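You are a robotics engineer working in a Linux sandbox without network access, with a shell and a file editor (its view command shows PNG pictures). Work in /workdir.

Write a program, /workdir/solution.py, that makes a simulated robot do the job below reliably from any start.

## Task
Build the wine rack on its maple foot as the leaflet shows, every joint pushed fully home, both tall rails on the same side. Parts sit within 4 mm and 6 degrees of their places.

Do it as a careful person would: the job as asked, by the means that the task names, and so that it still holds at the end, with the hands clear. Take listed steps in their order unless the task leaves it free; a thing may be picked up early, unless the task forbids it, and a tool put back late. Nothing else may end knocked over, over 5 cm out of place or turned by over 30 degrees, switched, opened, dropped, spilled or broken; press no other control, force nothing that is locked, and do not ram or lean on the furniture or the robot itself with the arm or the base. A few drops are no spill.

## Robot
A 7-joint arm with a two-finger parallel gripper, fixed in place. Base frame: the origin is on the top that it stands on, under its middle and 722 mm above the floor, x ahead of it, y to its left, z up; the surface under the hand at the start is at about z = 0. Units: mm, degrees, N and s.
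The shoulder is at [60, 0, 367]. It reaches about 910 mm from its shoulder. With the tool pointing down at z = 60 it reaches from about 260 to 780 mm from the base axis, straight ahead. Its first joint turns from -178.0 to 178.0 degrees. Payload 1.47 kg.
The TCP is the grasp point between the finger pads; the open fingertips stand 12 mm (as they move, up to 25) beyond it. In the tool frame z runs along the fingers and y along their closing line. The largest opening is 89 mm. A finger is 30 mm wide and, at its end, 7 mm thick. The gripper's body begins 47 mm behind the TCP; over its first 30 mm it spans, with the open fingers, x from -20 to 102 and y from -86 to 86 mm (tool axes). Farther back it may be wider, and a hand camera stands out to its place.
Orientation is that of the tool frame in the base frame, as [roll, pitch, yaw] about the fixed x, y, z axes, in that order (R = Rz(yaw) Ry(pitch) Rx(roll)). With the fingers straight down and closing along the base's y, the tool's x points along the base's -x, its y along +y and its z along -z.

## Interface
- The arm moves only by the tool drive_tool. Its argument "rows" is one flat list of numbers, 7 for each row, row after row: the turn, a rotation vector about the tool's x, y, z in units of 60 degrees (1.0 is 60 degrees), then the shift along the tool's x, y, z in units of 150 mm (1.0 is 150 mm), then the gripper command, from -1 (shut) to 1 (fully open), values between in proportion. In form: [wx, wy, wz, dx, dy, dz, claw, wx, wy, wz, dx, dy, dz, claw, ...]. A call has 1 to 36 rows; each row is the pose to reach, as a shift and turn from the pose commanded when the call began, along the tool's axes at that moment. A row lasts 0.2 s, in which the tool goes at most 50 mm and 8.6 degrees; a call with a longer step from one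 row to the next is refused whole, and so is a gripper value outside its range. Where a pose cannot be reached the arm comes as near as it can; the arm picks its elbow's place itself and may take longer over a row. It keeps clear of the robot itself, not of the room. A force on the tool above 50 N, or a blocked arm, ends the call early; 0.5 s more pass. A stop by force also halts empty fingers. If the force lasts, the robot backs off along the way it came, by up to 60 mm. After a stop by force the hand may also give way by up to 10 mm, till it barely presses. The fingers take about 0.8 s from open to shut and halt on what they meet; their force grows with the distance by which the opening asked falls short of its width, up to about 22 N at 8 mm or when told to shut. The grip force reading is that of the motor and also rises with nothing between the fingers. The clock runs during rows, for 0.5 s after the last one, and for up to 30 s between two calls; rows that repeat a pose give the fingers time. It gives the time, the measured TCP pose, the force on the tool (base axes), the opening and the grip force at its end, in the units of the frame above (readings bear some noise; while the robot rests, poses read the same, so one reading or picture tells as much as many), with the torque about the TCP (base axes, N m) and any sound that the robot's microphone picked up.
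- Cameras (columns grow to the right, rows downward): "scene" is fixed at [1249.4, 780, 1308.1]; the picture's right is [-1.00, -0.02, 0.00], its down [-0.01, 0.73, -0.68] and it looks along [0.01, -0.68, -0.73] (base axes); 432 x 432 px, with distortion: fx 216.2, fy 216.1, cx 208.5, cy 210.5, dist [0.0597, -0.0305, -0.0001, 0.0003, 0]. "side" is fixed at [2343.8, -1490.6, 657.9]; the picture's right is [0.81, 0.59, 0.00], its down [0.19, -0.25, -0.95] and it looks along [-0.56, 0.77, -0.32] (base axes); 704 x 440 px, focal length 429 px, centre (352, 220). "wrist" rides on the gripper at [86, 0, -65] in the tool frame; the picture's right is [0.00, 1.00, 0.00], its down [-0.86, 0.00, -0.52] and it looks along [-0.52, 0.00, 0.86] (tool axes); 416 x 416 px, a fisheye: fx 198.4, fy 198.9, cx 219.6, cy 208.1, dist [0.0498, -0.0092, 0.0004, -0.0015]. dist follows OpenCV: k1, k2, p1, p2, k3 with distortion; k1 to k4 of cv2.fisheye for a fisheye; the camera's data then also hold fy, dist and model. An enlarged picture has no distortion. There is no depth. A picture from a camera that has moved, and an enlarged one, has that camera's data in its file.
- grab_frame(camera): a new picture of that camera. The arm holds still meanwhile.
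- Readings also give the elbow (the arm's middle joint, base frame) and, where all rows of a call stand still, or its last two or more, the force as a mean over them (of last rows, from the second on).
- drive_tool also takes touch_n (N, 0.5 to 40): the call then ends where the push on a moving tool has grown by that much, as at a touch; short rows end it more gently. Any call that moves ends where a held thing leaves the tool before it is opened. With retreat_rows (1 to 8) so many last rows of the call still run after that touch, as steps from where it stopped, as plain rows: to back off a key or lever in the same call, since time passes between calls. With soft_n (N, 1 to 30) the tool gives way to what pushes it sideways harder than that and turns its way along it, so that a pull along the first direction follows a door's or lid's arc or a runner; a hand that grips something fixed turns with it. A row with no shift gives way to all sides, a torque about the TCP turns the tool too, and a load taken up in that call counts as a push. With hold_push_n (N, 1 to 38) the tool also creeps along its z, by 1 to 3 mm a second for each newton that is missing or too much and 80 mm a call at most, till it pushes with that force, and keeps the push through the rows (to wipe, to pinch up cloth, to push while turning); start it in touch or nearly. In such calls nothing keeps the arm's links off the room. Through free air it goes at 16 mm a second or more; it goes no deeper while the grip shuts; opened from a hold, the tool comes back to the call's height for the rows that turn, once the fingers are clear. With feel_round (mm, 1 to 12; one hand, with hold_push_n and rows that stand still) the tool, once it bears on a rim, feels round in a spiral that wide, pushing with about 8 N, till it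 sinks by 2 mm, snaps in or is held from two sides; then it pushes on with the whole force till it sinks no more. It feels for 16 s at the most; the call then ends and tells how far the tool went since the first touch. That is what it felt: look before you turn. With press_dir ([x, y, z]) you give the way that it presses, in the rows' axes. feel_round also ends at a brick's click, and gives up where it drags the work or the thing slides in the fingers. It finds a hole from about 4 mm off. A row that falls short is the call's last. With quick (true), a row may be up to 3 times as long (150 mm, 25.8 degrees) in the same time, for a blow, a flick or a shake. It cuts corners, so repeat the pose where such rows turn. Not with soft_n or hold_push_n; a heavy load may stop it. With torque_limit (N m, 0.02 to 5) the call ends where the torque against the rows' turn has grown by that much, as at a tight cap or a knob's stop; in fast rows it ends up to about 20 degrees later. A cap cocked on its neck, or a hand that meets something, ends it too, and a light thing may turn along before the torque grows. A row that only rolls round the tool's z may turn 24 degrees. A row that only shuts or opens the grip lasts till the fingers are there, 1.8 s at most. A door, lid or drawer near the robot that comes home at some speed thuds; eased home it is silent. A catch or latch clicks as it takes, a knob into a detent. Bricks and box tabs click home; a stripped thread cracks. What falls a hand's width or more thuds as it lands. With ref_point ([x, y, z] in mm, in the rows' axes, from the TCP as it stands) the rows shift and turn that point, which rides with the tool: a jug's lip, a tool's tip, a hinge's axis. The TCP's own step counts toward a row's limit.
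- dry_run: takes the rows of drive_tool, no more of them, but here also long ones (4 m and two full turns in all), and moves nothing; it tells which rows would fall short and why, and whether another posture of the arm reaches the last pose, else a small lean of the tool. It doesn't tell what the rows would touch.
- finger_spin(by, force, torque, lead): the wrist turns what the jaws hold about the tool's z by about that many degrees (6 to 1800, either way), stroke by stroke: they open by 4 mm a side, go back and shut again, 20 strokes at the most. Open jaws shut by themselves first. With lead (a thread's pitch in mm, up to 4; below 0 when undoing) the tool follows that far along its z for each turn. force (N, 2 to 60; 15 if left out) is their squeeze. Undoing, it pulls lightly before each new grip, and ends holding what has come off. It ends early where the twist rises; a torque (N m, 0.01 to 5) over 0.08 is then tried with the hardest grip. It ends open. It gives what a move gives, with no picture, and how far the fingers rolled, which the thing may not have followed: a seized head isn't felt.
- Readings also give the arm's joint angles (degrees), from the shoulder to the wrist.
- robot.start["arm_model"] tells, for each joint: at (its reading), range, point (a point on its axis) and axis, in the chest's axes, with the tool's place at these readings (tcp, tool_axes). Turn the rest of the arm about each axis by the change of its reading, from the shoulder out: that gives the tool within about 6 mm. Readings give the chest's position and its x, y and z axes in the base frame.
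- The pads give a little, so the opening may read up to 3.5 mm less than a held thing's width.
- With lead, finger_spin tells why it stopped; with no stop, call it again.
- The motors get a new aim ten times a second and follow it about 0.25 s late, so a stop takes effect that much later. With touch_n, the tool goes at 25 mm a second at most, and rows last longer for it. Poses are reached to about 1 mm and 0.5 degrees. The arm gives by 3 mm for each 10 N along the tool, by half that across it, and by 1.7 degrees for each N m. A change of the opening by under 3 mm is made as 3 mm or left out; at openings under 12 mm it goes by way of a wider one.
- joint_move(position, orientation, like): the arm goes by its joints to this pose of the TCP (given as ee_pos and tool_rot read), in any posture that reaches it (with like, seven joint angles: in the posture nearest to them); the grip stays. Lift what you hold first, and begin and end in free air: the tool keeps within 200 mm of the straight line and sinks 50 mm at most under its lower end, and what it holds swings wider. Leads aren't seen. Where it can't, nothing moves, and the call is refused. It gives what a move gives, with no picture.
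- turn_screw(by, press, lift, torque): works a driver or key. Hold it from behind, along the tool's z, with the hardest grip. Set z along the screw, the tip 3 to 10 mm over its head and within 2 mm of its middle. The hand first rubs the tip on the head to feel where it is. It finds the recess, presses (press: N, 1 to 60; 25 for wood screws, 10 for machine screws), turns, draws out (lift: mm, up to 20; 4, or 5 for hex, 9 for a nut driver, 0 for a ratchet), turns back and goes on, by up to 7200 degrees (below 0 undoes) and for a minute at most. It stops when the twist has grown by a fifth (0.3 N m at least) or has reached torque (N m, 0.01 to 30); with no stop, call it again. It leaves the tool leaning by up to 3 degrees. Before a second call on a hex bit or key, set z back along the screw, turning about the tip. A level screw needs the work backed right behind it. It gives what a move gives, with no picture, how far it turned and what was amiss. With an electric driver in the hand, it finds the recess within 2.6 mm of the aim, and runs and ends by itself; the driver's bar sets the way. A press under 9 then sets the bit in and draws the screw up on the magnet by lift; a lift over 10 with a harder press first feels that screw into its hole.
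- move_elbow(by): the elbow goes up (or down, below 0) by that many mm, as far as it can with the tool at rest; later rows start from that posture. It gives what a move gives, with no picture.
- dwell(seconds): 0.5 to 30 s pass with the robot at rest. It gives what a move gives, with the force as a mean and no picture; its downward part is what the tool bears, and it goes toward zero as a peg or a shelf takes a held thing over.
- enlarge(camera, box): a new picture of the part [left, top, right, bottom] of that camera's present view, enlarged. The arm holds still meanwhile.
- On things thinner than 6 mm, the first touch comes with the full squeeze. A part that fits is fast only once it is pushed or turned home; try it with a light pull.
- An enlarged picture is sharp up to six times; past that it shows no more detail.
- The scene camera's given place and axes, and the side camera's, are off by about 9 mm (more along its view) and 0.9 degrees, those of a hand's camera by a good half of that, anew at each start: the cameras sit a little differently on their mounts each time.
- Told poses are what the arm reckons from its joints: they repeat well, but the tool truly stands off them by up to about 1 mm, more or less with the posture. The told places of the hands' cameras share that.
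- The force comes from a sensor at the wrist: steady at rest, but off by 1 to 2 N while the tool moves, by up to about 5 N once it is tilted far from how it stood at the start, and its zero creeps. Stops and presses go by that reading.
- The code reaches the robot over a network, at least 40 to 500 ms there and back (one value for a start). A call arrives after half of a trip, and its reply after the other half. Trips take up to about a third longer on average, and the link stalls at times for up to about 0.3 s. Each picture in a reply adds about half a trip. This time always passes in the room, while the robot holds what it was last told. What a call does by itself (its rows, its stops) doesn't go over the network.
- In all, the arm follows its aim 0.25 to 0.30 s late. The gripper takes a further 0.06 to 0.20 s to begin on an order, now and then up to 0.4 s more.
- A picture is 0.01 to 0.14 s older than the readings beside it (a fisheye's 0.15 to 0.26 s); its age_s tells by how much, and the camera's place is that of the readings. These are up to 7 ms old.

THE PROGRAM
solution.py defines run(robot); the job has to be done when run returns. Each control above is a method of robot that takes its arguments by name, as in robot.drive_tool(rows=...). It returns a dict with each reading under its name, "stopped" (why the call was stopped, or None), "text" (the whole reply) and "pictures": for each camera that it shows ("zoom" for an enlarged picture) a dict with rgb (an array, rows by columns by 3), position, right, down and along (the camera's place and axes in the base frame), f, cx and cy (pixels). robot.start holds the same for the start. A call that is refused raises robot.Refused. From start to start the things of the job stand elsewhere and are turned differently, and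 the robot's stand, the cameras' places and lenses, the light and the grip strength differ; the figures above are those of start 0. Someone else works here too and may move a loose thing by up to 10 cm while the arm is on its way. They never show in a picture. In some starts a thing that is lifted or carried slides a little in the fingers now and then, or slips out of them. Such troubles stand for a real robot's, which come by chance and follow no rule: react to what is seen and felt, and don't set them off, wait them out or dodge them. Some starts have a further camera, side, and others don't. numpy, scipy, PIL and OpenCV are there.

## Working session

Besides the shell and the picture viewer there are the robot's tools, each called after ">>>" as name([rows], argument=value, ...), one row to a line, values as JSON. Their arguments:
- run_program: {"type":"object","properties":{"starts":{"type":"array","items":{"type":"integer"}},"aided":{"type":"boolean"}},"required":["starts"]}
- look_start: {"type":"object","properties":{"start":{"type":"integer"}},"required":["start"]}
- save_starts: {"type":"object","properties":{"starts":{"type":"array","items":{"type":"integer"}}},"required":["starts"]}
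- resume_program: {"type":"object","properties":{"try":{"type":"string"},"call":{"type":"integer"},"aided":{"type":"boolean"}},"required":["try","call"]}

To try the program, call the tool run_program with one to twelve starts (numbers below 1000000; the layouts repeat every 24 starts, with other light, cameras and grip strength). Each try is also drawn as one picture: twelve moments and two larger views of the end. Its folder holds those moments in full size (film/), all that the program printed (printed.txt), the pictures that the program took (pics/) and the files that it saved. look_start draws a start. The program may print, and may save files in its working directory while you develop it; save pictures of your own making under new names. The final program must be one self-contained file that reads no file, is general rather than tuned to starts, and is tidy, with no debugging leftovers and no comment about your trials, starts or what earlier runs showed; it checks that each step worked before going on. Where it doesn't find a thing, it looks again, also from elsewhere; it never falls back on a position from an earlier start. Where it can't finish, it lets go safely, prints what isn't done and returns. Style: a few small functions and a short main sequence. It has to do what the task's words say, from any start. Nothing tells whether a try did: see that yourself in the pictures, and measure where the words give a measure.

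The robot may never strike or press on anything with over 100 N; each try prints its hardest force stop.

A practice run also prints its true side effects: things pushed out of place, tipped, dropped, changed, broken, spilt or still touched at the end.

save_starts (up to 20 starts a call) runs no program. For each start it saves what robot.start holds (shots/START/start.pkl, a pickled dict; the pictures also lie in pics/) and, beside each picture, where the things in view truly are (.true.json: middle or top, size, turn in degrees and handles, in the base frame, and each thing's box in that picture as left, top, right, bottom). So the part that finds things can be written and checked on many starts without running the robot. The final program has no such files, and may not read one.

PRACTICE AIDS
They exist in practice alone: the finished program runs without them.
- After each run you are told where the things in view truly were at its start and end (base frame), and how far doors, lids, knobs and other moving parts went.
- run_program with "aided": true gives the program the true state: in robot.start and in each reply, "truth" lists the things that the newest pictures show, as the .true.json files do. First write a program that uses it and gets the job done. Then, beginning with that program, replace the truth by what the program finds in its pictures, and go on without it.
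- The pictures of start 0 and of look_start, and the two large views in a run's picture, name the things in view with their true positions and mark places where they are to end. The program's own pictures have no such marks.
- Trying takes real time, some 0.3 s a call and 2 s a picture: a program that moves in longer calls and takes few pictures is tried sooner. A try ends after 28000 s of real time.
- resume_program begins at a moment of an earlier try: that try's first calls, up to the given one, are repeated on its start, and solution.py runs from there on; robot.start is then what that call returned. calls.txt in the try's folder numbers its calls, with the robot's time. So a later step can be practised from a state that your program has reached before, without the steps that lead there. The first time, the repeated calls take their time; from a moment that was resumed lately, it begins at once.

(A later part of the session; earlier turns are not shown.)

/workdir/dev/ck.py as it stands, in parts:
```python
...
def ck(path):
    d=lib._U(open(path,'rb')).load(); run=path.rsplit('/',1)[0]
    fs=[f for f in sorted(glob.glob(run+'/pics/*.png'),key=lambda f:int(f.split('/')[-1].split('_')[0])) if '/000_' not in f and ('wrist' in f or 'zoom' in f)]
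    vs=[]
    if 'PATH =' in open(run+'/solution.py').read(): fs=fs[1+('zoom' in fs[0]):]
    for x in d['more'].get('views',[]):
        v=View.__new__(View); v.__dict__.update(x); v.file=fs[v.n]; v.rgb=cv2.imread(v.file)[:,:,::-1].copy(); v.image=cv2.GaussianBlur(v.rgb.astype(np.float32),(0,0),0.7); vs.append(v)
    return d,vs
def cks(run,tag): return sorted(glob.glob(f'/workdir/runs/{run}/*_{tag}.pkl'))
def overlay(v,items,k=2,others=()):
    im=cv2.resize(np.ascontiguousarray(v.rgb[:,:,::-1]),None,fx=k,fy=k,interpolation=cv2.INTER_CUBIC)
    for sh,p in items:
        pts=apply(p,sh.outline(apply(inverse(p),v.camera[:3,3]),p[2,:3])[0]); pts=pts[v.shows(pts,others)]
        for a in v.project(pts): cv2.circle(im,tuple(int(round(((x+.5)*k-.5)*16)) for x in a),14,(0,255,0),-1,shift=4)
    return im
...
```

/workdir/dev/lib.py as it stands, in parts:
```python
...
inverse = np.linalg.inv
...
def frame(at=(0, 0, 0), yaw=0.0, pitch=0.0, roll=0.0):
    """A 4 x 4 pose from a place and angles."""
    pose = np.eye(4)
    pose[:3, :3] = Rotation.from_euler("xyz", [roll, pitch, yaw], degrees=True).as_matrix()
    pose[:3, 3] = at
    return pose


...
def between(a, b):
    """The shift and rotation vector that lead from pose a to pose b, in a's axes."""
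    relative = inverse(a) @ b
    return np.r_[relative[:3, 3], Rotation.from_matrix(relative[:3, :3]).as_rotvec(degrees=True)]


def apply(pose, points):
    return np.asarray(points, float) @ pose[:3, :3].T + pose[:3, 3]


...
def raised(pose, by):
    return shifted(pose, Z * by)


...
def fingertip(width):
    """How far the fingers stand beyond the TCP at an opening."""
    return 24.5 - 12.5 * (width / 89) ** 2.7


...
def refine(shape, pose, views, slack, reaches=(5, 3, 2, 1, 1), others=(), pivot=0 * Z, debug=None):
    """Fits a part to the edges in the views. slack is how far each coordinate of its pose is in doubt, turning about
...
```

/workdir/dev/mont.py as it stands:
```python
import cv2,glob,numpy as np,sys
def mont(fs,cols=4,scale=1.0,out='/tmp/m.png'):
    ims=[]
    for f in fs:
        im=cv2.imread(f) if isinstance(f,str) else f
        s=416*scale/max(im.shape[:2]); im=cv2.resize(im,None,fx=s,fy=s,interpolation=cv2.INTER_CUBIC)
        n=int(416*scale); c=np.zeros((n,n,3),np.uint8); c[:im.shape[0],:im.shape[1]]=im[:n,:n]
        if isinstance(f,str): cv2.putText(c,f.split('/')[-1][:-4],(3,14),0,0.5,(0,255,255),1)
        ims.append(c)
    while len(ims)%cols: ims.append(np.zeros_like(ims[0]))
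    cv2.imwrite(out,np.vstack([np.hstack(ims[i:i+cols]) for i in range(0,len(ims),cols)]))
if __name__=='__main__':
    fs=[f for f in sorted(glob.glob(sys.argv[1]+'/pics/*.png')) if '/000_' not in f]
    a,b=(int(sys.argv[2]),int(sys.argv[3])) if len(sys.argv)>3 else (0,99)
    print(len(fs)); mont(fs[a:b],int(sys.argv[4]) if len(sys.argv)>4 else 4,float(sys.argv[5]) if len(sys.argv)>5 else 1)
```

```bash
cd /workdir/dev; cat p6_handling.py; cat p1_robot.py
```

```text
# ---------------------------------------------------------------- planning grips

BACKS, LIFT, LEAN, EASY_REACH = (55, 35), 26, 16, 680
ENTRY = {TALL: 22, LOW: 22, RUNNER: 40, POST: 16, FINIAL: 14}  # how far above its seat a part begins to engage
HOVER = {TALL: 85, LOW: 85, RUNNER: 65, POST: 40, FINIAL: 40}
RACK = box((-150, 150), (-175, 175), (0, 200))
FINISHED = Shape("rack", [box((-114, 114), (-146, 146), (0, 180)), box((-70, 70), (-157, 157), (0, 192))])

Hold = namedtuple("Hold", "tools grip width")  # tool poses that hold a part alike; the tool in its frame; its width
Access = namedtuple("Access", "tool opening back swing entry")  # how the hand gets to a part or to the part's goal


class Slot:
    """A place in the rack, given by points on the parts in other slots."""

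    def __init__(self, shape, *anchors):
        self.shape, self.anchors, self.part = shape, anchors, None

    @property
    def seat(self):
        points = [apply(slot.part.pose, point) for slot, point in self.anchors]
        return frame(np.mean(points, 0), heading(points[-1] - points[0]))


def leaflet_steps(foot):
    """The slots of each of the leaflet's steps. The tall rails go on the side away from the robot."""
    base = Slot(FOOT)
    base.part = foot
    sides, ends = ((TALL, RAIL_X), (LOW, -RAIL_X)), (-BAR_Y, BAR_Y)
    lower = [Slot(shape, *((base, [x, y, 0]) for y in ends)) for shape, x in sides]
    posts = [Slot(POST, (base, [x, y, 10])) for x in (POST_X, -POST_X) for y in ends]
    runners = [Slot(RUNNER, *((base, [x, y, STOREY]) for x in (-POST_X, POST_X))) for y in ends]
    upper = [Slot(shape, *((runner, [x, 0, 0]) for runner in runners)) for shape, x in sides]
    finials = [Slot(FINIAL, (runner, [x, 0, 26])) for x in (POST_X, -POST_X) for runner in runners]
    return [lower, posts, runners, upper, finials]


def entries(shape):
    """Ways into a seat, as poses relative to it. A rail leans, dips one edge into its notches until it rests on their
    rims, is brought up against their walls and straightens there; the other parts are led in by their chamfers."""
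    if shape not in (TALL, LOW):
        return [[frame(Z * (ENTRY[shape] + 5))]]

    def dipped(side, roll, gap, depth):
        return frame([0, side * 6.3, 26], roll=-side * roll) @ frame([0, -side * (6 + gap), -13 - depth])
    stages = [(LEAN, 4.5, 2.5), *np.linspace((LEAN, -3.5, 2.3), (0, -4, 2.8), 9), (0, -4, 5), (0, 0.3, 8)]
    return [[raised(dipped(side, *stages[0]), 22)] + [dipped(side, *stage) for stage in stages] for side in (1, -1)]


def pinch(x, low, pitch=0, roll=0, width=0):
    """The tool in a part's frame: it closes along y at x, with the lowest corner of its pads at the height low."""
    tool, tip = frame(roll=roll) @ downward([0, 0, 0], 0, pitch), fingertip(width)
    spot = apply(tool, [-np.clip(pitch / 3, -7, 7), 0, tip - 8])
    corners = apply(tool, [[side * PAD_HALF, 0, tip] for side in (-1, 1)])
    return shifted(tool, [x - spot[0], -spot[1], low - corners[:, 2].min()])


def side_pinch(low, pitch):
    """A pinch from the side of a finial, with the pads just short of the ground that it lies on."""
    tilt = np.radians(abs(pitch))
    return pinch(np.sign(pitch) * (FINIAL.radius - 2.5 - 22 * np.cos(tilt) - 8 * np.sin(tilt)), low, pitch)


def twins(bench, shape, pose, grip):
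    """The tool poses at which a grip holds a part alike, those that turn the wrist least first."""
    def strain(tool):
        return abs(wrap(heading(tool[:3, 1]) + 90 - bearing)) + 500 * abs(tool[2, 1]) * shape.turned
    bearing = heading(pose[:3, 3] - bench.hand.arm.shoulder)
    tools = [pose @ frame(yaw=yaw) @ grip for yaw in range(0, 360, 15 if shape.turned else 180)]
    return sorted((tool for tool in tools if tool[2, 2] < 0.2), key=strain)


def hold_by(bench, part, grip, width):
    return Hold(twins(bench, part.shape, part.pose, grip), grip, width)


def rail_holds(bench, part, rolls, depths, places):
    """Holds on a rail's faces. The tool may be rolled against them; the pads then turn the rail square."""
    for roll, depth, (x, pitch) in product(rolls, depths, places):
        tools = twins(bench, part.shape, part.pose, pinch(x, part.shape.height - depth, pitch, roll))
        yield Hold(tools, pinch(x, part.shape.height - depth, pitch), 12 + max(abs(roll) - 10, 0) * 0.6)


def quarter_turns(part):
    """How often a board has rolled over from upright."""
    return round(heading(part.pose[2, [2, 1]]) / 90)


def across_holds(bench, part, lows, places, pitches):
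    """Holds from above on a part that lies on its side or on its back."""
    shape = part.shape
    turn = frame(pitch=90) if shape.turned else frame(roll=-90 * quarter_turns(part))
    _, width, depth = np.ptp(shape.skin @ turn[:3, :3], axis=0)
    for low, pitch, x, yaw in product(lows, pitches, places, (0, 180)):
        grip = frame(shape.centre) @ turn @ frame(yaw=yaw) @ pinch(x, low - depth / 2, pitch, 0, width)
        yield hold_by(bench, part, grip, width)


def firm_holds(bench, part):
    """Holds with which a part can be fitted, the best first."""
    shape = part.shape
    if shape is POST:
        if not part.upright:
            yield from across_holds(bench, part, (2.5, 5), (0, 20, -20), (45, -45, 30, -30, 15, -15, 0))
        yield from (hold_by(bench, part, pinch(0, 115, pitch), 10) for pitch in (0, -15, 15, -30, 30, -45, 45))
    elif shape is FINIAL and part.upright:
        for (x, low), pitch in product(((0, 3), (6, 3), (-6, 3), (0, 14.5)), (0, -10, 15, -20, 25, -30, 35, 45)):
            yield hold_by(bench, part, pinch(x, low, pitch), 24)
    elif shape is FINIAL:
        yield from (hold_by(bench, part, side_pinch(3.5, pitch), 24) for pitch in (70, 80, 90, -70, -80, -90, 60, -60))
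    elif shape is RUNNER:
        for low, x, pitch in product((4, 14, 17), (0, 25, -25), (0, -15, 15, -30, 30)):
            yield hold_by(bench, part, pinch(x, low, pitch), 24)
    elif part.upright:
        rolls = (0, 6, -6, 11, -11, 16.5, -16.5, 19, -19)
        yield from rail_holds(bench, part, rolls[:5], (36, 28), ((0, 0), (0, 15), (0, -15), (0, 35), (-42, 35)))
        yield from rail_holds(bench, part, rolls, (20, 14), ((42, 0), (-42, 0), (-42, 32)))
    else:
        yield from rail_holds(bench, part, (0, 15, -15, 30, -30, 45, -45), (22,), product((42, -42), (0, 30, -30)))


def rough_holds(bench, part):
    """Holds that will do to move a part aside as it is: a board by an end, a lying finial from any side."""
    if part.upright:
        if part.shape in (TALL, LOW):
            yield from rail_holds(bench, part, (0, 5, -5, 9, -9), (22,), product((42, -42, 132, -132), (0, 15, 32)))
        yield from firm_holds(bench, part)
        for x, pitch in product((55, -55, 90, -90), (0, -15, 15, -30, 30)) if part.shape is RUNNER else ():
            yield hold_by(bench, part, pinch(x, 4, pitch), 24)
    elif part.shape is FINIAL:
        body = apply(part.pose, FINIAL.surface[0].reshape(-1, 3))
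        for (low, yaw), pitch in product(((3, 0), (7, 7.5)), (0, -10, -20, -25, -30, 15, 30, 40, 50)):
            for tool in twins(bench, FINIAL, frame(part.middle - Z * FINIAL.radius, yaw), pinch(0, low, pitch)):
                yield Hold([tool], inverse(part.pose) @ tool, 2 * np.abs((body - part.middle) @ tool[:3, 1]).max())
    else:
        places = (0, 25, -25, 50, -50) if part.shape in (POST, RUNNER) else (42, -42)
        yield from across_holds(bench, part, (2.5, 4.5, 7), places, (0, 15, -15, 30, -30))


def room_for(bench, part, width, poses):
    """The widest of some openings with which the hand is free at all the poses, and a swing of the elbow with which
    the arm reaches them; or None."""
    obstacles, arm = bench.obstacles(part), bench.hand.arm

    def free(points, margin):
        return all(clear(apply(pose, points), obstacles, margin) for pose in poses)
    margins = {round(width) + more: margin for more, margin in ((16, 2), (10, 2), (6, 2), (4, 1))}
    openings = (opening for opening, margin in margins.items() if free(finger_skin(opening), margin))
    swings = (swing for swing in bench.swings if all(arm.posture(pose, swing) is not None for pose in poses))
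    return next(zip(openings, swings), None) if free(BODY_SKIN, 7) else None


def lift_off(tool, back):
    return [raised(tool, LIFT), raised(backed(tool, back - LIFT), LIFT)]


def way_in(bench, part, hold):
    """How the hand can take a part with a hold and lift it from under nothing, or None."""
    above = boxes_of(other for other in bench.parts if other.middle[2] > part.middle[2])
    for back, tool in product(BACKS, hold.tools):
        lifted = lift_off(tool, back)
        room = room_for(bench, part, hold.width, [backed(tool, back), tool, *lifted])
        if room and all(clear(apply(pose @ inverse(hold.grip), part.shape.skin), above, 0.5) for pose in lifted):
            return Access(tool, room[0], back, room[1], None)
    return None


def way_out(bench, part, hold, goals, ways):
    """How the hand can bring a part to one of the goals by one of the ways, and leave it there, or None."""
    for goal in goals:
        for back, tool, entry in product(BACKS, twins(bench, part.shape, goal, hold.grip), ways):
            poses = [raised(tool, HOVER[part.shape]), backed(tool, back), tool]
            poses += [tool @ inverse(hold.grip) @ pose @ hold.grip for pose in entry[:2]]
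            if room := room_for(bench, part, hold.width, poses):
                return Access(tool, room[0], back, room[1], entry)
    return None


def routes_exist(bench, part, hold, taking, leaving):
    """Whether the hand can get to a part, and from there to the part's goal."""
    laden, posture = copy(bench), bench.hand.arm.posture
    laden.held, laden.in_hand = part, inverse(hold.grip)
    near = posture(backed(taking.tool, taking.back), taking.swing)
    lifted = posture(lift_off(taking.tool, taking.back)[1], taking.swing)
    hover = posture(raised(leaving.tool, HOVER[part.shape]), leaving.swing)
    return bench.route(bench.hand.joints, near, taking.opening) and laden.route(lifted, hover, hold.width)


def plans(bench, part, holds, goals, ways=([],)):
    """The holds with which a part can be brought to one of the goals, each with its way in and out."""
    for hold in holds if goals else ():
        taking = way_in(bench, part, hold)
        leaving = taking and way_out(bench, part, hold, goals, ways)
        if leaving and routes_exist(bench, part, hold, taking, leaving):
            yield part, hold, taking, leaving


def free_spots(bench, part, lift=0, roll=0, pitch=0):
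    """Poses on the board for a part that is turned so, away from the rack and from where it is; the best first."""
    shape, shoulder, spots = part.shape, bench.hand.arm.shoulder, []
    rest, obstacles = centred(shape, 0 * Z, roll, pitch), bench.others(part) + moved_boxes(bench.foot.pose, [RACK])
    if shape is POST and not pitch:
        holes = [bench.site @ frame(hole) for hole in POST_HOLES]
        return [hole for hole in holes if clear(apply(hole, POST.skin), obstacles, 10)]
    if abs(rest[2, 2] - part.pose[2, 2]) < 0.2 and part is not bench.held:
        obstacles += part.boxes
    rest = raised(rest, lift - apply(rest, shape.skin)[:, 2].min())
    holders, side = moved_boxes(bench.site, HOLDERS), apply(inverse(bench.site), part.middle)[1]
    yaws = (0, 45, -45, 90, -90) if pitch else (0,) if shape.turned else (0, 90, 180, -90)
    for x, y, yaw in product(range(-30, 121, 30), range(-335, 340, 14), yaws):
        at = apply(bench.site, [x, y, 0])
        spot = frame(at, yaw + heading(at - shoulder if shape.turned else bench.site[:3, 0])) @ rest
        points = apply(spot, shape.skin)
        if bench.floor(points).all() and clear(points, holders, 30 if shape is FINIAL else 1 if lift else 5):
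            room, across = distances(points, obstacles, 60).min(), shape.turned and y * side < 0
            if room > 12:
                spots.append((abs(length((at - shoulder)[:2]) - 450) / 10 + abs(yaw) / 50 + 25 * across - room, spot))
    return [spot for _, spot in sorted(spots, key=lambda scored: scored[0])[:30]]


def lying_spots(bench, part):
    """Free spots for a part that stays on its side; a board is let go a little above them, clear of the holders."""
    if part.shape.turned:
        return free_spots(bench, part, pitch=90)
    return free_spots(bench, part, 11.5, 90 * abs(quarter_turns(part)))


def perches(bench, part, slot):
    """Poses in which a rail lies flat across the bars of its slot, where it can be taken by its faces and fitted."""
    later, spots = copy(bench), []
    for y, yaw, roll in product((0, 20, -20, 40, -40, 60, -60), (0, 15, -15), (90, -90)):
        middle = np.r_[bench.foot.pose[:2, 3], slot.seat[2, 3] + 33] + y * slot.seat[:3, 1]
        perched = Part(part.shape, centred(part.shape, middle, roll, 0, heading(slot.seat[:3, 0]) + yaw))
        later.parts = [perched if other is part else other for other in bench.parts]
        if len(spots) < 4 and clear(perched.skin + 5 * Z, bench.others(part), 5):
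            if any(plans(later, perched, firm_holds(later, perched), [slot.seat], entries(part.shape))):
                spots.append(perched.pose)
    return spots


def plans_aside(bench, part):
    """Plans that put a part down at a free spot: upright or nearer to it if that can be done, or else as it lies."""
    shape, turns = part.shape, quarter_turns(part)
    if part.upright:
        yield from plans(bench, part, rough_holds(bench, part), free_spots(bench, part))
        return
    if shape is FINIAL:  # the pads reach a little below its base
        tipping = (hold_by(bench, part, side_pinch(-2, pitch), 24) for pitch in (60, 50, 65))
        yield from plans(bench, part, tipping, free_spots(bench, part, 5))
    if shape is RUNNER and turns:  # let go on its edge, it falls onto the next face
        shallow = across_holds(bench, part, (13,), (0, 25, -25), (0, 15, -15, 30, -30))
        yield from plans(bench, part, shallow, free_spots(bench, part, 6, 90 * abs(turns) - 55))
    if not shape.turned:
        yield from plans(bench, part, firm_holds(bench, part), free_spots(bench, part))
    yield from plans(bench, part, rough_holds(bench, part), lying_spots(bench, part))


def plans_to_fit(bench, slots):
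    """Plans that fill one of the slots. A part that has fallen over gets the first choice of them."""
    shape, far_side = slots[0].shape, apply(bench.site, 200 * X)
    for part in sorted(bench.loose(shape), key=lambda part: (part.upright, length(part.middle - far_side))):
        strays = boxes_of(other for other in bench.loose(*KIT) if other is not part)
        seats = [slot.seat for slot in slots if clear(apply(slot.seat, shape.skin), strays, 1)]
        yield from plans(bench, part, firm_holds(bench, part), seats, entries(shape))


def plans_to_clear(bench, slots):
    """Plans that move a wanted part to a handier place, or else a part that is close to it or to its seat."""
    slot, wanted = slots[0], bench.loose(slots[0].shape)
    if slot.shape in (TALL, LOW) and wanted and not any(part.upright for part in wanted):
        yield from plans(bench, wanted[0], rough_holds(bench, wanted[0]), perches(bench, wanted[0], slot))
    crowded = moved_boxes(slot.seat, slot.shape.boxes) + boxes_of(wanted)
    gaps = {part: distances(part.skin, crowded, 90).min() + 3 * part.upright for part in bench.loose(*KIT)}
    moves = {part: sum(length(part.middle - at) < 30 for at in bench.parked) for part in gaps}
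    for part in sorted(gaps, key=lambda part: gaps[part] + 20 * moves[part]):
        if part in wanted or (gaps[part] < 90 and moves[part] <= bench.setbacks // 2):
            yield from plans_aside(bench, part)


def awkwardness(bench, part, shift):
    """How close a shifted part is to the things that stand round it, and how far out of easy reach."""
    things, ground = bench.others(part) + moved_boxes(bench.site, HOLDERS) + bench.leaflet, part.skin[:, 2].min()
    standing = [(middle, half) for middle, half in things if middle[2, 3] + np.abs(middle[2, :3]) @ half > ground + 3]
    beyond = max(length((part.middle + shift - bench.hand.arm.shoulder)[:2]) - EASY_REACH, 0)
    return np.sum((20 - distances(part.skin + shift, standing, 20)) ** 3) + 100 * beyond ** 2


def easing_shifts(bench, part):
    """Shifts that leave a part much less awkward and do not take it off the board."""
    ways = [way for way in radials(15) if bench.floor(part.middle + 60 * way) >= bench.floor(part.middle)]
    shifts = [far * way for far, way in product((20, 40), ways)]
    shifts.sort(key=lambda shift: sum(awkwardness(bench, part, share * shift) for share in (0.25, 0.5, 0.75, 1)))
    return [shift for shift in shifts[:4] if awkwardness(bench, part, shift) < 0.6 * awkwardness(bench, part, 0 * Z)]


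def plans_to_drag(bench, slots):
    """Plans that draw a wanted part out of an awkward spot, or a part away from it, under the shut fingers."""
    wanted, flat = boxes_of(bench.loose(slots[0].shape)), (p for p in bench.loose(*KIT) if np.ptp(p.skin[:, 2]) < 45)
    for part in (part for part in flat if not clear(part.skin, wanted, 15)):
        for shift, pitch, turn in product(easing_shifts(bench, part), (0, 20, -20, 35, -35), (0, 180, 90, -90)):
            tool = frame([*part.middle[:2], part.skin[:, 2].max()], heading(shift) + turn) @ pinch(0, 0, pitch)
            ends = [tool, shifted(tool, shift)]
            if room := room_for(bench, part, 0, ends + [backed(end, BACKS[0]) for end in ends]):
                yield part, *ends, room[1]


def plans_ahead(bench, slots):
    """Plans that move those parts away, before the posts go in, which the finished rack would shut in."""
    later, finished = copy(bench), Part(FINISHED, bench.foot.pose)
    for part in bench.loose(FINIAL, TALL, LOW) if slots[0].shape in (POST, RUNNER) else ():
        later.parts, near = [part, finished], not clear(part.skin, finished.boxes, 150)
        if near and not any(way_in(later, part, hold) for hold in rough_holds(later, part)):
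            yield from plans_aside(bench, part)


# ---------------------------------------------------------------- the robot

PAD_HALF = 15
SWINGS = (0, -28, 28, -42, 42)  # how the elbow may be tilted aside, the best first
STAND = [box((-110, 110), (-100, 100), (0, 68)), box((-130, 138), (-133, 218), (68, 101)),
         box((-10, 130), (-70, 70), (101, 430))]
MAST, MAST_ROOM = (-95, 185), 112  # the pole on the robot's stand, and how far the elbow has to keep from it
PALM = [box((-22, 22), (-52, 52), (-60, -45)), box((-38, 38), (-52, 52), (-150, -60)),
        box((-58, -32), (-22, 22), (-122, -80)), box((-45, 45), (-45, 45), (-290, -150))]
CAMERA_MOUNT = [box((72, 108), (-15, 15), (-100, -55)), box((38, 90), (-15, 15), (-135, -95))]


def fingertip(width):
    """How far the fingers stand beyond the TCP at an opening."""
    return 24.5 - 12.5 * (width / 89) ** 2.7


@lru_cache(maxsize=None)
def finger_boxes(width):
    tip, boxes = fingertip(width), []
    for half, thick, z in ((PAD_HALF, 7, (tip - 10, tip)), (16, 13, (tip - 38, tip - 10)),
                           (14, 28, (tip - 55, tip - 38)), (14, 47, (-90, tip - 55))):
        boxes += [box((-half, half), (side * width / 2, side * (width / 2 + thick)), z) for side in (-1, 1)]
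    return boxes


@lru_cache(maxsize=None)
def finger_skin(width):
    return skin(finger_boxes(width), 8)


BODY_SKIN = skin(PALM + CAMERA_MOUNT, 14)


class Arm:
    """Kinematics. Postures keep the elbow ahead of the shoulder or low, away from what is behind the robot."""

    def __init__(self, start):
        model = start["arm_model"]
        chest, tool = np.eye(4), np.eye(4)
        chest[:3, :3], chest[:3, 3] = np.transpose(start["chest axes"]), start["chest position"]
        tool[:3, :3], tool[:3, 3] = Rotation.from_matrix(np.transpose(model["tool_axes"])).as_matrix(), model["tcp"]
        self.zero, self.tool = np.array(model["at"]), chest @ tool
        self.points, self.axes = apply(chest, model["point"]), unit(np.array(model["axis"]) @ chest[:3, :3].T)
        self.twists = np.zeros((7, 4, 4))
        self.twists[:, :3, :3] = np.cross(np.eye(3), self.axes[:, None])
        self.twists[:, :3, 3] = np.cross(self.points, self.axes)
        self.low, self.high = np.array(model["range"]).T + [[12], [-12]]
        self.low[[1, 2, 3, 5]], self.high[2] = (-12, -120, 30, -45), 120  # no elbow far back or stretched out
        self.shoulder, self.shelf = self.points[1], frame([0, 0, 700])

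    def chain(self, joints):
        """Each joint's point and axis, and the tool's pose."""
        angles = np.radians(joints - self.zero)[:, None, None]
        links = np.eye(4) + np.sin(angles) * self.twists + (1 - np.cos(angles)) * self.twists @ self.twists
        poses = np.array(list(accumulate(links, np.matmul)))
        points, axes = (np.einsum("nij,nj->ni", poses[:, :3, :3], v) for v in (self.points, self.axes))
        return points + poses[:, :3, 3], axes, poses[-1] @ self.tool

    def solve(self, pose, swing):
        """Joint angles that come nearest to a pose with the elbow's axis tilted by swing, and whether they reach it."""
        bearing = heading(apply(pose, [0, 0, -230]) - self.shoulder)
        twist, third = np.clip(wrap(bearing - heading(pose[:3, 1]) - 90), -150, 150), 80 * np.sign(swing)
        joints = np.array([bearing - third, 25, third, 110, 0, 60, twist])
        for _ in range(20):
            points, axes, tool = self.chain(joints)
            miss = np.r_[pose[:3, 3] - tool[:3, 3], 200 * cv2.Rodrigues(pose[:3, :3] @ tool[:3, :3].T)[0].ravel()]
            slopes = np.radians(np.c_[np.cross(axes, tool[:3, 3] - points), 200 * axes])
            tilting = np.cross(axes, axes[3])[:, 2] * (np.arange(7) < 3) if swing else np.eye(7)[2]
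            tilt = np.degrees(axes[3, 2]) if swing else joints[2]
            rows = np.vstack([slopes.T, 0.03 * tilting, 0.005 * np.eye(7)[4], 0.02 * np.eye(7)])
            step = np.linalg.solve(rows.T @ rows, rows[:8].T @ np.r_[miss, 0.03 * (swing - tilt), -0.005 * joints[4]])
            last, joints = joints, np.clip(joints + step * min(1, 25 / np.abs(step).max()), self.low, self.high)
            if np.abs(joints - last).max() < 0.2:
                break
        return joints, length(miss) < 1

    def posture(self, pose, swing=0):
        """Joint angles for a pose that keep the elbow off the shelf, or None."""
        joints, reached = self.solve(pose, swing)
        return joints if reached and self.elbow_room(joints) > (70 if swing else 55) else None

    def hops(self, start, end):
        """Postures on the way to an end, so close that moving the joints or the tool evenly comes to the same."""
        halfway, span = (start + end) / 2, np.abs(end - start).max()
        first, middle, last = (self.chain(joints)[2] for joints in (start, halfway, end))
        roll, pitch, yaw = angles_of(first) + wrap(angles_of(last) - angles_of(first)) / 2
        gap = between(middle, frame((first + last)[:3, 3] / 2, yaw, pitch, roll))
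        if span < 15 or (span < 120 and length(gap[:3]) < 14 and length(gap[3:]) < 4):
            return [end]
        return self.hops(start, halfway) + self.hops(halfway, end)

    def swing_of(self, joints):
        tilt = np.degrees(self.chain(joints)[1][3, 2])
        return min(SWINGS, key=lambda swing: abs(swing - tilt))

    def elbow_room(self, joints):
        """How far the elbow and the root of the forearm are ahead of the shelf's lower front edge, or under it."""
        points, axes, _ = self.chain(joints)
        if length(points[3, :2] - MAST) < MAST_ROOM:
            return 0
        root = points[4] + axes[4] * ((points[3] - points[4]) @ axes[4] + 40)
        ahead, _, above = apply(inverse(self.shelf), [points[3] - 90 * axes[3], points[3] + 45 * axes[3], root]).T
        return np.hypot(np.maximum(ahead, 0), np.minimum(above, 0)).min()


class Hand:
    """The robot's controls in terms of absolute poses; aim is the pose that was commanded last."""

    def __init__(self, robot):
        self.robot, self.state, self.arm = robot, robot.start, Arm(robot.start)
        self.aim, self.claw = self.pose, 1.0

    @property
    def pose(self):
        roll, pitch, yaw = self.state["tool_rot"]
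        return frame(self.state["ee_pos"], yaw, pitch, roll)

    @property
    def joints(self):
        return np.array(self.state["joint angles"])

    @property
    def width(self):
        return self.state["grip_width"]

    @property
    def force(self):
        return np.array(self.state["ft_force"])

    def drive(self, poses, **options):
        """One row for each pose. Tells whether the call was stopped."""
        steps = [between(self.aim, pose) for pose in poses]
        rows = [float(v) for step in steps for v in (*step[3:] / 60, *step[:3] / 150, self.claw)]
        self.state = self.robot.drive_tool(rows=rows, **options)
        self.aim = self.pose if self.state["stopped"] else poses[-1]
        return bool(self.state["stopped"])

    def move(self, *goals, pace=30.0, rest=0, **options):
        """Straight lines through the goals. Tells whether the tool was stopped on the way."""
        poses = [self.aim]
        for goal in goals:
            start, step = poses[-1], between(poses[-1], goal)
            count = int(np.ceil(max(length(step[:3]) / pace, length(step[3:]) / 6, 1)))
            poses += [start @ nudge(step * i / count) for i in range(1, count + 1)]
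        poses = poses[1:] + [poses[-1]] * rest
        return any(self.drive(poses[i:i + 36], **options) for i in range(0, len(poses), 36))

    def rest(self):
        self.state = self.robot.dwell(seconds=0.5)

    def grip(self, width):
        self.claw = float(np.clip(width / 44.4 - 1, -1, 1))
        self.drive([self.aim] * 5)

    def hop(self, joints, pose, gently):
        """Gentle moves are made by rows, but only where the elbow has room to stray and the wrist is well bent."""
        arm, ends = self.arm, (self.joints, joints)
        if gently and all(arm.elbow_room(end) > 90 and not arm.swing_of(end) and end[5] > 20 for end in ends):
            self.move(pose, pace=18)
            log("gentle", (self.joints - joints).round(), self.arm.elbow_room(joints), self.arm.elbow_room(self.joints))  # DEBUG
        else:
            self.state = self.robot.joint_move(position=pose[:3, 3].tolist(), orientation=angles_of(pose).tolist(),
                                               like=joints.tolist())
            self.aim = self.pose if self.state["stopped"] else pose
        if self.state["stopped"]:
            raise Trouble(f"the arm was stopped on its way: {self.state['stopped']}")

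    def swing(self, end, goal=None, gently=False):
        """Goes to a posture, in which goal is the tool's exact pose. Tells whether it got there without straying."""
        for joints in self.arm.hops(self.joints, end):
            last = joints is end and goal is not None
            try:
                self.hop(joints, goal if last else self.arm.chain(joints)[2], gently)
            except self.robot.Refused:
                log("REFUSED", self.joints.round(), joints.round())  # DEBUG
                return False
            if not last and np.abs(self.joints - joints).max() > 20:
                log("strayed", gently, self.joints.round(), joints.round())  # DEBUG
                return False
        return True
```

View /tmp/a1.png

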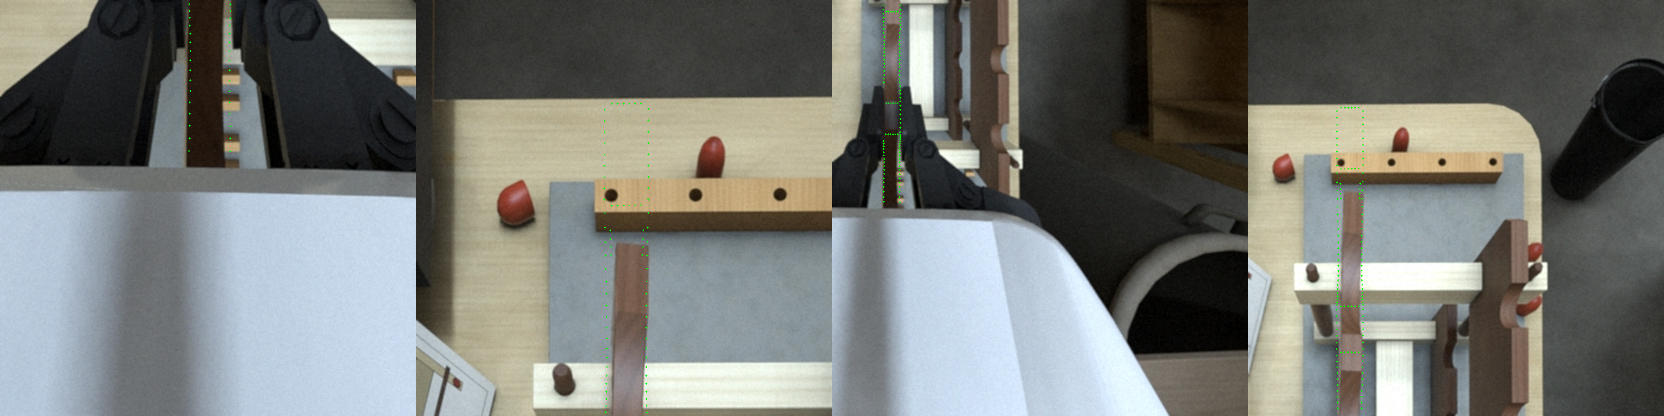

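View /tmp/a.png

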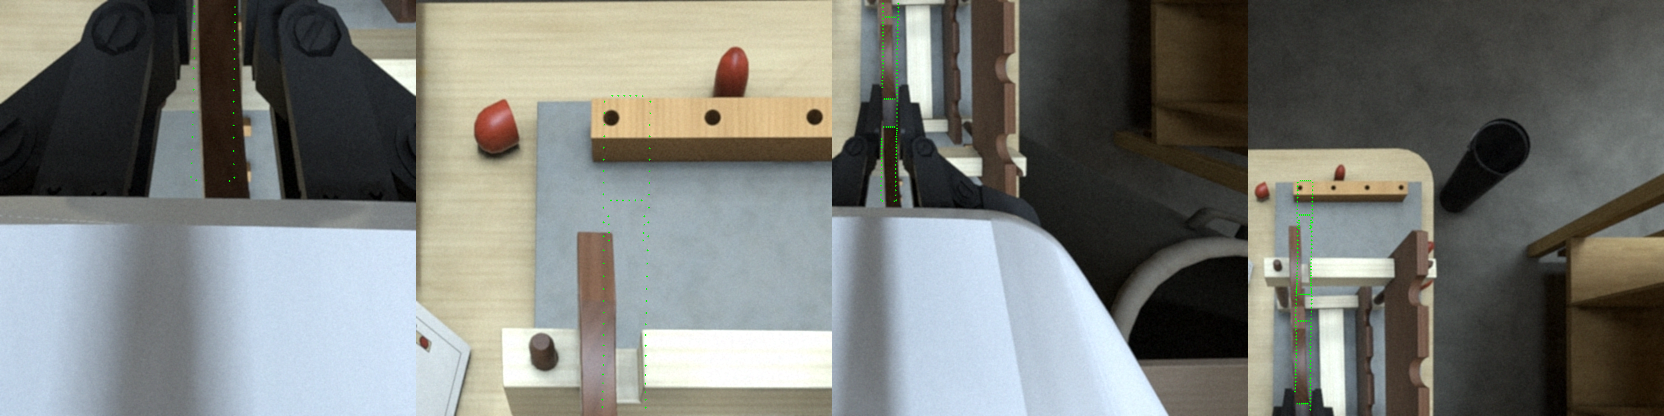

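```bash
cd /workdir/dev; export OMP_NUM_THREADS=1 OPENBLAS_NUM_THREADS=1; cat ck.py; cat p3_vision.py; cat p9_debug.py; grep -h "===== low rail \[3.\. -36" -A8 ../runs/*_start{20,44,68,2420,3020,3044}/log.txt | grep "=====\|gripped\|in hand\|rests" | sed 's/  */ /g' | cut -c1-150
```

```text
import sys,glob,time; sys.path.insert(0,'/workdir/dev')
from lib import *
import lib, dbg
from mont import mont
lib.log=lambda *a: print(*[round(x, 2) if isinstance(x, float) else x for x in a])
def anyp(arm,p): return next((j for s in SWINGS if (j:=arm.posture(p,s)) is not None),arm.solve(p,0)[0])
def ck(path):
    d=lib._U(open(path,'rb')).load(); run=path.rsplit('/',1)[0]
    fs=[f for f in sorted(glob.glob(run+'/pics/*.png'),key=lambda f:int(f.split('/')[-1].split('_')[0])) if '/000_' not in f and ('wrist' in f or 'zoom' in f)]
    vs=[]
    if 'PATH =' in open(run+'/solution.py').read(): fs=fs[1+('zoom' in fs[0]):]
    for x in d['more'].get('views',[]):
        v=View.__new__(View); v.__dict__.update(x); v.file=fs[v.n]; v.rgb=cv2.imread(v.file)[:,:,::-1].copy(); v.image=cv2.GaussianBlur(v.rgb.astype(np.float32),(0,0),0.7); vs.append(v)
    return d,vs
def cks(run,tag): return sorted(glob.glob(f'/workdir/runs/{run}/*_{tag}.pkl'))
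def overlay(v,items,k=2,others=()):
    im=cv2.resize(np.ascontiguousarray(v.rgb[:,:,::-1]),None,fx=k,fy=k,interpolation=cv2.INTER_CUBIC)
    for sh,p in items:
        pts=apply(p,sh.outline(apply(inverse(p),v.camera[:3,3]),p[2,:3])[0]); pts=pts[v.shows(pts,others)]
        for a in v.project(pts): cv2.circle(im,tuple(int(round(((x+.5)*k-.5)*16)) for x in a),14,(0,255,0),-1,shift=4)
    return im
def bench_at(path):
    from fake import FakeRobot
    d=lib._U(open(path,'rb')).load(); n=int(path.split('_start')[1].split('/')[0]); b=Bench(FakeRobot(n))
    vars(b).update(d['bench']); upgrade(b); b.eye.mount,b.eye.place,b.hand.aim,b.hand.claw,b.hand.arm.shelf=d['mount'],d['place'],d['aim'],d['claw'],d['shelf']
    b.hand.state=dict(b.hand.state,ee_pos=d['aim'][:3,3],tool_rot=Rotation.from_matrix(d['aim'][:3,:3]).as_euler('xyz',degrees=True),grip_width=44.4*(d['claw']+1)); b.hand.state['joint angles']=anyp(b.hand.arm,d['aim']); b.swings=SWINGS; b.eye.fixtures=moved_boxes(b.site,[BOARD]+HOLDERS); b.leaflet=b.leaflet or moved_boxes(b.site,BEHIND_BOARD)
    return b,d['more']
# ---------------------------------------------------------------- seeing

CELL, VOXEL, SWELL = 2.5, 5, 0.25

# support is the share of a part's edge points that are in place, evidence is how many more of them are than are not
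Fit = namedtuple("Fit", "pose support evidence")


class View:
    """A picture with its lens, the camera's pose, and the boxes that block its sight."""

    def __init__(self, picture, camera, blockers):
        self.image = cv2.GaussianBlur(picture["rgb"].astype(np.float32), (0, 0), 0.7)
        self.camera, self.blockers = camera, blockers
        self.focal = np.array([picture["f"], picture.get("fy", picture["f"])])
        self.centre = np.array([picture["cx"], picture["cy"]]) - 0.5
        self.fisheye = list(picture["dist"]) if picture.get("model") == "fisheye" else None

    def project(self, points, camera=None):
        camera = self.camera if camera is None else camera
        local = (points - camera[:3, 3]) @ camera[:3, :3]
        if self.fisheye is None:
            scale = 1 / np.maximum(local[..., 2], 1e-3)
        else:
            radius = np.maximum(np.hypot(local[..., 0], local[..., 1]), 1e-6)
            angle = np.minimum(np.arctan2(radius, local[..., 2]), 1.6)
            scale = angle * np.polyval([*self.fisheye[::-1], 1], angle ** 2) / radius
        return local[..., :2] * scale[..., None] * self.focal + self.centre

    def shows(self, points, others=()):
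        eye, pixels = self.camera[:3, 3], self.project(points)
        seen = ((pixels > 3) & (pixels < np.array(self.image.shape[1::-1]) - 4)).all(-1)
        seen &= unit(points - eye) @ self.camera[:3, 2] > 0.48
        seen[seen] = ~hidden(eye, points[seen], [*self.blockers, *others])
        return seen

    def covers(self, grid):
        """What it shows of a grid, judged at every third point."""
        coarse = self.shows(grid[1::3, 1::3]).astype(np.uint8)
        return cv2.resize(coarse, grid.shape[1::-1], interpolation=cv2.INTER_NEAREST)

    def sample(self, pixels):
        grid = pixels.astype(np.float32)
        return cv2.remap(self.image, grid[..., 0], grid[..., 1], cv2.INTER_LINEAR)


def told_pose(picture):
    pose = frame(picture["position"])
    pose[:3, :3] = Rotation.from_matrix(np.transpose([picture["right"], picture["down"], picture["along"]])).as_matrix()
    return pose


class Eye:
    """The hand's camera; mount is how it truly sits, relative to its told place on the tool."""

    def __init__(self, hand):
        self.hand, self.mount, self.fixtures = hand, np.eye(4), []
        picture = hand.robot.start["pictures"]["wrist"]
        self.place = inverse(hand.pose) @ told_pose(picture)
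        self.lens = self.view(picture)

    def view(self, picture):
        tool, blockers = self.hand.pose, finger_boxes(round(self.hand.width)) + PALM[:2]
        return View(picture, tool @ self.place @ self.mount, moved_boxes(tool, blockers) + self.fixtures)

    def wide(self):
        self.hand.rest()
        return self.view(self.hand.robot.grab_frame(camera="wrist")["pictures"]["wrist"])

    def close(self, points):
        """An enlarged picture round the points."""
        pixels = self.lens.project(np.asarray(points), self.hand.pose @ self.place @ self.mount).clip(0, 416)
        low, high = pixels.min(0), pixels.max(0)
        half = np.clip((high - low).max() / 2 + 8, 35, 130)
        centre = np.clip((low + high) / 2, half, 416 - half)
        window = [int(v) for v in (*(centre - half), *(centre + half))]
        return self.view(self.hand.robot.enlarge(camera="wrist", box=window)["pictures"]["zoom"])


def match_edges(view, points, tangents, reach):
    """For each model point the best edge across it: pixel, normal, pixels per mm, and whether there is one."""
    pixels = view.project(points)
    along = unit(view.project(points + 0.1 * tangents) - pixels)
    normal = along[:, ::-1] * [1, -1]
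    across = unit(np.cross(tangents, points - view.camera[:3, 3]))
    scale = length(view.project(points + across) - pixels, axis=1)
    window = np.maximum(reach * scale, 2.0)[:, None]
    offsets = np.arange(-np.ceil(window.max()) - 2, np.ceil(window.max()) + 2.1, 0.5)
    line = pixels[:, None] + offsets[:, None] * normal[:, None]
    colours = sum(view.sample(line + k * along[:, None]) for k in (-2, -1, 0, 1, 2)) / 5
    slope = length(colours[:, 4:] - colours[:, :-4], axis=2) / 2 / np.sqrt((colours[:, 2:-2].mean(2) + 20) / 120)
    offsets = offsets[2:-2]
    peak = (slope[:, 1:-1] >= slope[:, :-2]) & (slope[:, 1:-1] > slope[:, 2:])
    nearness = np.clip(1 - 0.7 * (offsets[1:-1] / window) ** 2, 0, 1) * (np.abs(offsets[1:-1]) <= window)
    merit = peak * np.sqrt(slope[:, 1:-1]) * nearness
    rows, best = np.arange(len(points)), merit.argmax(1) + 1
    left, top, right = (slope[rows, best + k] for k in (-1, 0, 1))
    offset = offsets[best] + 0.25 * (left - right) / np.minimum(left - 2 * top + right, -1e-6)
    found = (merit.max(1) > 0) & (top > 2.5)
    return pixels + np.where(found, offset, 0)[:, None] * normal, normal, scale, found


def refine(shape, pose, views, slack, reaches=(5, 3, 2, 1, 1), others=(), pivot=0 * Z, debug=None):
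    """Fits a part to the edges in the views. slack is how far each coordinate of its pose is in doubt, turning about
    pivot; a seventh unknown is how much stouter it looks. Gives a Fit."""
    prior, step = np.array([*slack, SWELL], float), np.zeros(7)
    free, centred, back = np.flatnonzero(prior), pose @ frame(pivot), frame(-np.asarray(pivot))

    def misses(trial):
        part = centred @ nudge(trial[:6]) @ back
        return np.concatenate([((view.project(apply(part, points + trial[6] * out)) - pixels) * normal).sum(1) / size
                               for view, points, out, pixels, normal, size, _ in matches])

    for reach in reaches:
        matches = []
        for view in views:
            outline = shape.outline(apply(inverse(pose), view.camera[:3, 3]), pose[2, :3])
            points, tangents, out = outline[:, view.shows(apply(pose, outline[0]), others)]
            if len(points) > 3:
                found = match_edges(view, apply(pose, points + step[6] * out), tangents @ pose[:3, :3].T, reach)
                matches.append((view, points, out, *found))
        if not matches:
            return Fit(pose, 0.0, -np.inf)
        scale, found = (np.concatenate([match[k] for match in matches]) for k in (5, 6))
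        spread, miss = np.maximum(0.3 * reach, 0.6 / scale), misses(step)
        slopes = np.transpose([(misses(step + 0.01 * np.eye(7)[k]) - miss) / 0.01 for k in free])
        for _ in range(4):
            weight = found / (1 + (miss / spread) ** 2) ** 2 / spread ** 2 / 4
            change = np.linalg.solve(slopes.T * weight @ slopes + np.diag(prior[free] ** -2),
                                     -slopes.T @ (weight * miss) - step[free] * prior[free] ** -2)
            step[free] += change
            miss = miss + slopes @ change
        pose = centred @ nudge(step[:6]) @ back
    good = found & (np.abs(miss) < np.maximum(0.6, 1.2 / scale))
    if debug is not None: debug.update(matches=matches, miss=miss, good=good, pose=pose, found=found, swell=step[6])  # DEBUG
    return Fit(pose, float(good.sum() / (len(good) + 3)), 2 * good.sum() - len(good))


def level_grid(area, height, border=0):
    """Points at one height over an area, which is a box, and over a border of so many cells round it."""
    middle, half = area
    x, y = np.meshgrid(*(CELL * np.arange(-n, n + 1) for n in (half[:2] / CELL).astype(int) + border))
    return apply(middle, np.dstack([x, y, np.full_like(x, height - middle[2, 3])]))


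def edge_field(view, grid):
    """The directions of the edges in a view, laid onto a level grid as doubled angles, and what it shows of it."""
    image, seen = cv2.GaussianBlur(view.sample(view.project(grid)), (0, 0), 0.6), view.covers(grid)
    gx, gy = (cv2.Sobel(image, cv2.CV_32F, k, 1 - k) / 8 for k in (1, 0))
    xx, yy, xy = (gx * gx).sum(2), (gy * gy).sum(2), (gx * gy).sum(2)
    field = np.dstack([xx - yy, 2 * xy]) / (xx + yy + 0.6 * (image.mean(2) + 20))[..., None]
    return cv2.GaussianBlur(field * seen[..., None], (0, 0), 0.7), seen


def peaks(score, count, apart):
    """Rows and columns of the highest scores."""
    score, found = score.astype(np.float32), []
    for _ in range(count):
        found.append(np.unravel_index(score.argmax(), score.shape))
        cv2.circle(score, (int(found[-1][1]), int(found[-1][0])), apart, -1, -1)
    return found


def by_edges(shape, views, area, base, count):
    """Upright poses on a level base at which the shape's top edges fit the views best, with their scores."""
    edges, yaws = shape.top_edges, np.arange(0, 180, 2.0)
    pad = int(length(edges[:, 0, :2], axis=1).max() / CELL) + 2
    grid = level_grid(area, base + shape.height, pad)
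    fields, seen = zip(*(edge_field(view, grid) for view in views))
    field, scores = (sum(fields) / np.maximum(sum(seen), 1)[..., None]).astype(np.float32), []
    for yaw in yaws:
        turned = moved_edges(frame(yaw=yaw), edges)
        cells = np.round(turned[:, 0, :2] / CELL).astype(int) + pad
        angle = 2 * np.arctan2(turned[:, 1, 1], turned[:, 1, 0])
        stencil = np.zeros((2 * pad + 1, 2 * pad + 1, 2), np.float32)
        np.add.at(stencil, (cells[:, 1], cells[:, 0]), -np.c_[np.cos(angle), np.sin(angle)] / len(edges))
        scores.append(cv2.matchTemplate(field, stencil, cv2.TM_CCORR))
    score, yaw = np.max(scores, 0), yaws[np.argmax(scores, 0)] + heading(area[0][:3, 0])
    return [(frame([*grid[row + pad, column + pad, :2], base], yaw[row, column]), float(score[row, column]))
            for row, column in peaks(score, count, 3)]


def by_colour(shape, volume, count):
    """Middles and angles (roll, pitch, yaw) at which a shape best fills a volume, found by a swarm of guesses."""
    core = skin([(middle, half - 4) for middle, half in shape.boxes], 14) - shape.centre
    spread = [0, 90, 180] if shape.turned else [90, 30, 180]
    volume, random = volume.copy(), np.random.default_rng(0)

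    def cells(states, points):
        turned = Rotation.from_euler("xyz", states[:, 3:], degrees=True).as_matrix() @ points.T
        return np.moveaxis(turned + states[:, :3, None], 1, 0) / VOXEL

    def scores(states):
        return map_coordinates(smooth, cells(states, core), order=1).mean(1)
    for _ in range(count):
        smooth = gaussian_filter(volume, 0.7)
        seeds = np.argwhere(smooth > 0.25) * VOXEL
        if not len(seeds):
            return
        states = np.c_[random.choice(seeds, 2000), random.uniform(-1, 1, (2000, 3)) * spread]
        score = scores(states)
        for size in np.geomspace(10, 1, 30):
            trials = states + random.normal(size=states.shape) * size * [1, 1, 1, 2 * (not shape.turned), 0.7, 0.7]
            states, score = np.r_[states, trials], np.r_[score, scores(trials)]
            best = np.argsort(-score)[:int(150 * size)]
            states, score = states[best], score[best]
        log("swarm", shape.name, states[0], score[0])  # DEBUG
        taken = np.round(cells(states[:1], np.r_[core, shape.skin - shape.centre])[:, 0]).astype(int)
        for step in product((-1, 0, 1), repeat=3):
            volume.flat[np.ravel_multi_index(taken + np.c_[list(step)], volume.shape, "clip")] = 0
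        if score[0] > 0.1:
            yield states[0, :3], states[0, 3:]
import pickle as _pk, io as _io  # DEBUG
np.set_printoptions(precision=2, suppress=True, linewidth=220)  # DEBUG
def log(*a):  # DEBUG
    with open("log.txt", "a") as f: print(*[round(x, 2) if isinstance(x, float) else x for x in a], file=f)  # DEBUG
_G = dict(TALL=TALL, LOW=LOW, RUNNER=RUNNER, FOOT=FOOT, POST=POST, FINIAL=FINIAL, BAR=BAR, UNSEEN=UNSEEN, Part=Part, Slot=Slot, View=View, Hold=Hold, Access=Access)  # DEBUG
class _P(_pk.Pickler):  # DEBUG
    def persistent_id(s, o): return next((k for k, v in _G.items() if v is o), None)  # DEBUG
class _U(_pk.Unpickler):  # DEBUG
    def persistent_load(s, k): return _G[k]  # DEBUG
_view, _count = Eye.view, [-1]  # DEBUG
def _counted(self, picture):  # DEBUG
    v = _view(self, picture); v.n = _count[0]; _count[0] += 1; v.tool = self.hand.pose; v.told = told_pose(picture); return v  # DEBUG
Eye.view = _counted  # DEBUG
def save(b, tag, **more):  # DEBUG
    if "views" in more: more["views"] = [{**vars(v), "image": None} for v in more["views"]]  # DEBUG
    d = dict(bench={k: v for k, v in vars(b).items() if k not in ("hand", "eye")}, mount=b.eye.mount, place=b.eye.place, aim=b.hand.aim, claw=b.hand.claw, shelf=b.hand.arm.shelf, more=more)  # DEBUG
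    with open(f"{b.hand.state['time']:06.1f}_{tag}.pkl", "wb") as f: _P(f).dump(d)  # DEBUG
def upgrade(b):  # DEBUG
    if 'slots' in vars(b): s = b.slots or sum(leaflet_steps(b.foot), []); b.steps = [s[:2], s[2:6], s[6:8], s[8:10], s[10:]]; del b.slots  # DEBUG
def load(robot, path):  # DEBUG
    d = _U(open(path, "rb")).load(); robot.start["pictures"] = robot.grab_frame(camera="wrist")["pictures"]; b = Bench(robot)  # DEBUG
    vars(b).update(d["bench"]); b.swings = SWINGS; upgrade(b); b.eye.mount, b.eye.place, b.hand.aim, b.hand.claw, b.hand.arm.shelf = d["mount"], d["place"], d["aim"], d["claw"], d["shelf"]  # DEBUG
    b.eye.fixtures = moved_boxes(b.site, [BOARD] + HOLDERS); b.leaflet = b.leaflet or moved_boxes(b.site, BEHIND_BOARD)  # DEBUG
    return b, d["more"]  # DEBUGgrep: ../runs/*_start44/log.txt: No such file or directory
grep: ../runs/*_start68/log.txt: No such file or directory
grep: ../runs/*_start2420/log.txt: No such file or directory
```

```bash
cd /workdir/dev; export OMP_NUM_THREADS=1 OPENBLAS_NUM_THREADS=1; cat > t60.py <<'E'
from ck import *
f=[f for f in cks(sys.argv[1],'measure') if abs(float(f.split('/')[-1].split('_')[0])-float(sys.argv[2]))<1][0]
d,vs=ck(f); p=d['more']['part']; ih=d['bench']['in_hand']
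pivot = apply(inverse(ih), [0, 0, fingertip(0) - 10])
print('pivot',pivot, between(np.eye(4),p.pose))
res=[]
for drop,tilt in product((0,6,12),range(-40,41,4)):
    q=raised(p.pose,-drop)@frame(pivot,pitch=tilt)@frame(-pivot)
    ft=refine(p.shape,q,vs,[2,1,3,0.2,3,0.3],pivot=pivot)
    res.append((ft.evidence,ft.support,drop,tilt,ft.pose))
res.sort(key=lambda r:-r[0])
for r in res[:8]: print(r[0],round(r[1],2),r[2:4],between(p.pose,r[4]))
mont([overlay(v,[(p.shape,res[0][4])],k=1.5) for v in vs],len(vs),1.0,'/tmp/a.png')
E
python -W ignore t60.py 093_start3068 532.2; cp /tmp/a.png /tmp/a1.png;  python -W ignore t60.py 093_start3068 540.5; ls -d ../runs/*_start* | python -c "
import sys
print([l.strip().split('/')[-1] for l in sys.stdin if int(l.split('start')[1])%24==20])"
```

```text
pivot [-37.12   0.    43.43] [ 283.05 -387.49  217.47    0.07    0.07   89.95]
156 0.74 (0, 20) [-17.19  -0.34 -10.18  -0.02  19.89   0.  ]
150 0.72 (12, 8) [ -7.4    0.41 -19.52  -0.02   5.31  -0.54]
146 0.72 (0, 16) [-13.83  -0.25 -10.23  -0.01  16.17  -0.12]
141 0.71 (6, 16) [-14.57  -0.27 -14.06  -0.01  15.96  -0.11]
140 0.7 (12, 0) [ -1.12   0.34 -10.05   0.04   0.23  -0.7 ]
138 0.7 (6, 20) [-16.05  -0.31 -15.71  -0.01  19.89   0.02]
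137 0.7 (12, 16) [-14.05  -0.32 -18.04  -0.02  16.45  -0.07]
136 0.69 (6, 0) [ 0.6   0.32 -6.48  0.04 -0.94 -0.7 ]
pivot [-35.72  -0.95  56.49] [ 281.48 -389.48  203.14   -0.61    1.42   89.88]
70 0.59 (12, 40) [-45.65   1.49 -21.1    0.23  40.81   0.6 ]
31 0.54 (0, -40) [ 28.93   0.08  37.74  -0.01 -40.47   0.05]
27 0.54 (6, 40) [-45.08   1.76 -16.1    0.19  39.47   0.46]
7 0.51 (6, -32) [ 24.58   1.2   21.96  -0.15 -33.37   0.6 ]
4 0.5 (12, -32) [ 23.72   1.45  15.87  -0.16 -32.12   0.66]
3 0.5 (12, 20) [-20.41  -1.47 -20.83  -0.03  19.94  -0.  ]
0 0.5 (0, -36) [ 26.66   0.36  32.45  -0.1  -35.37   0.38]
-4 0.49 (0, -32) [ 25.64   0.45  29.4   -0.16 -32.33   0.6 ]
['065_start20', '085_start3020', '089_start3044', '093_start3068']
```

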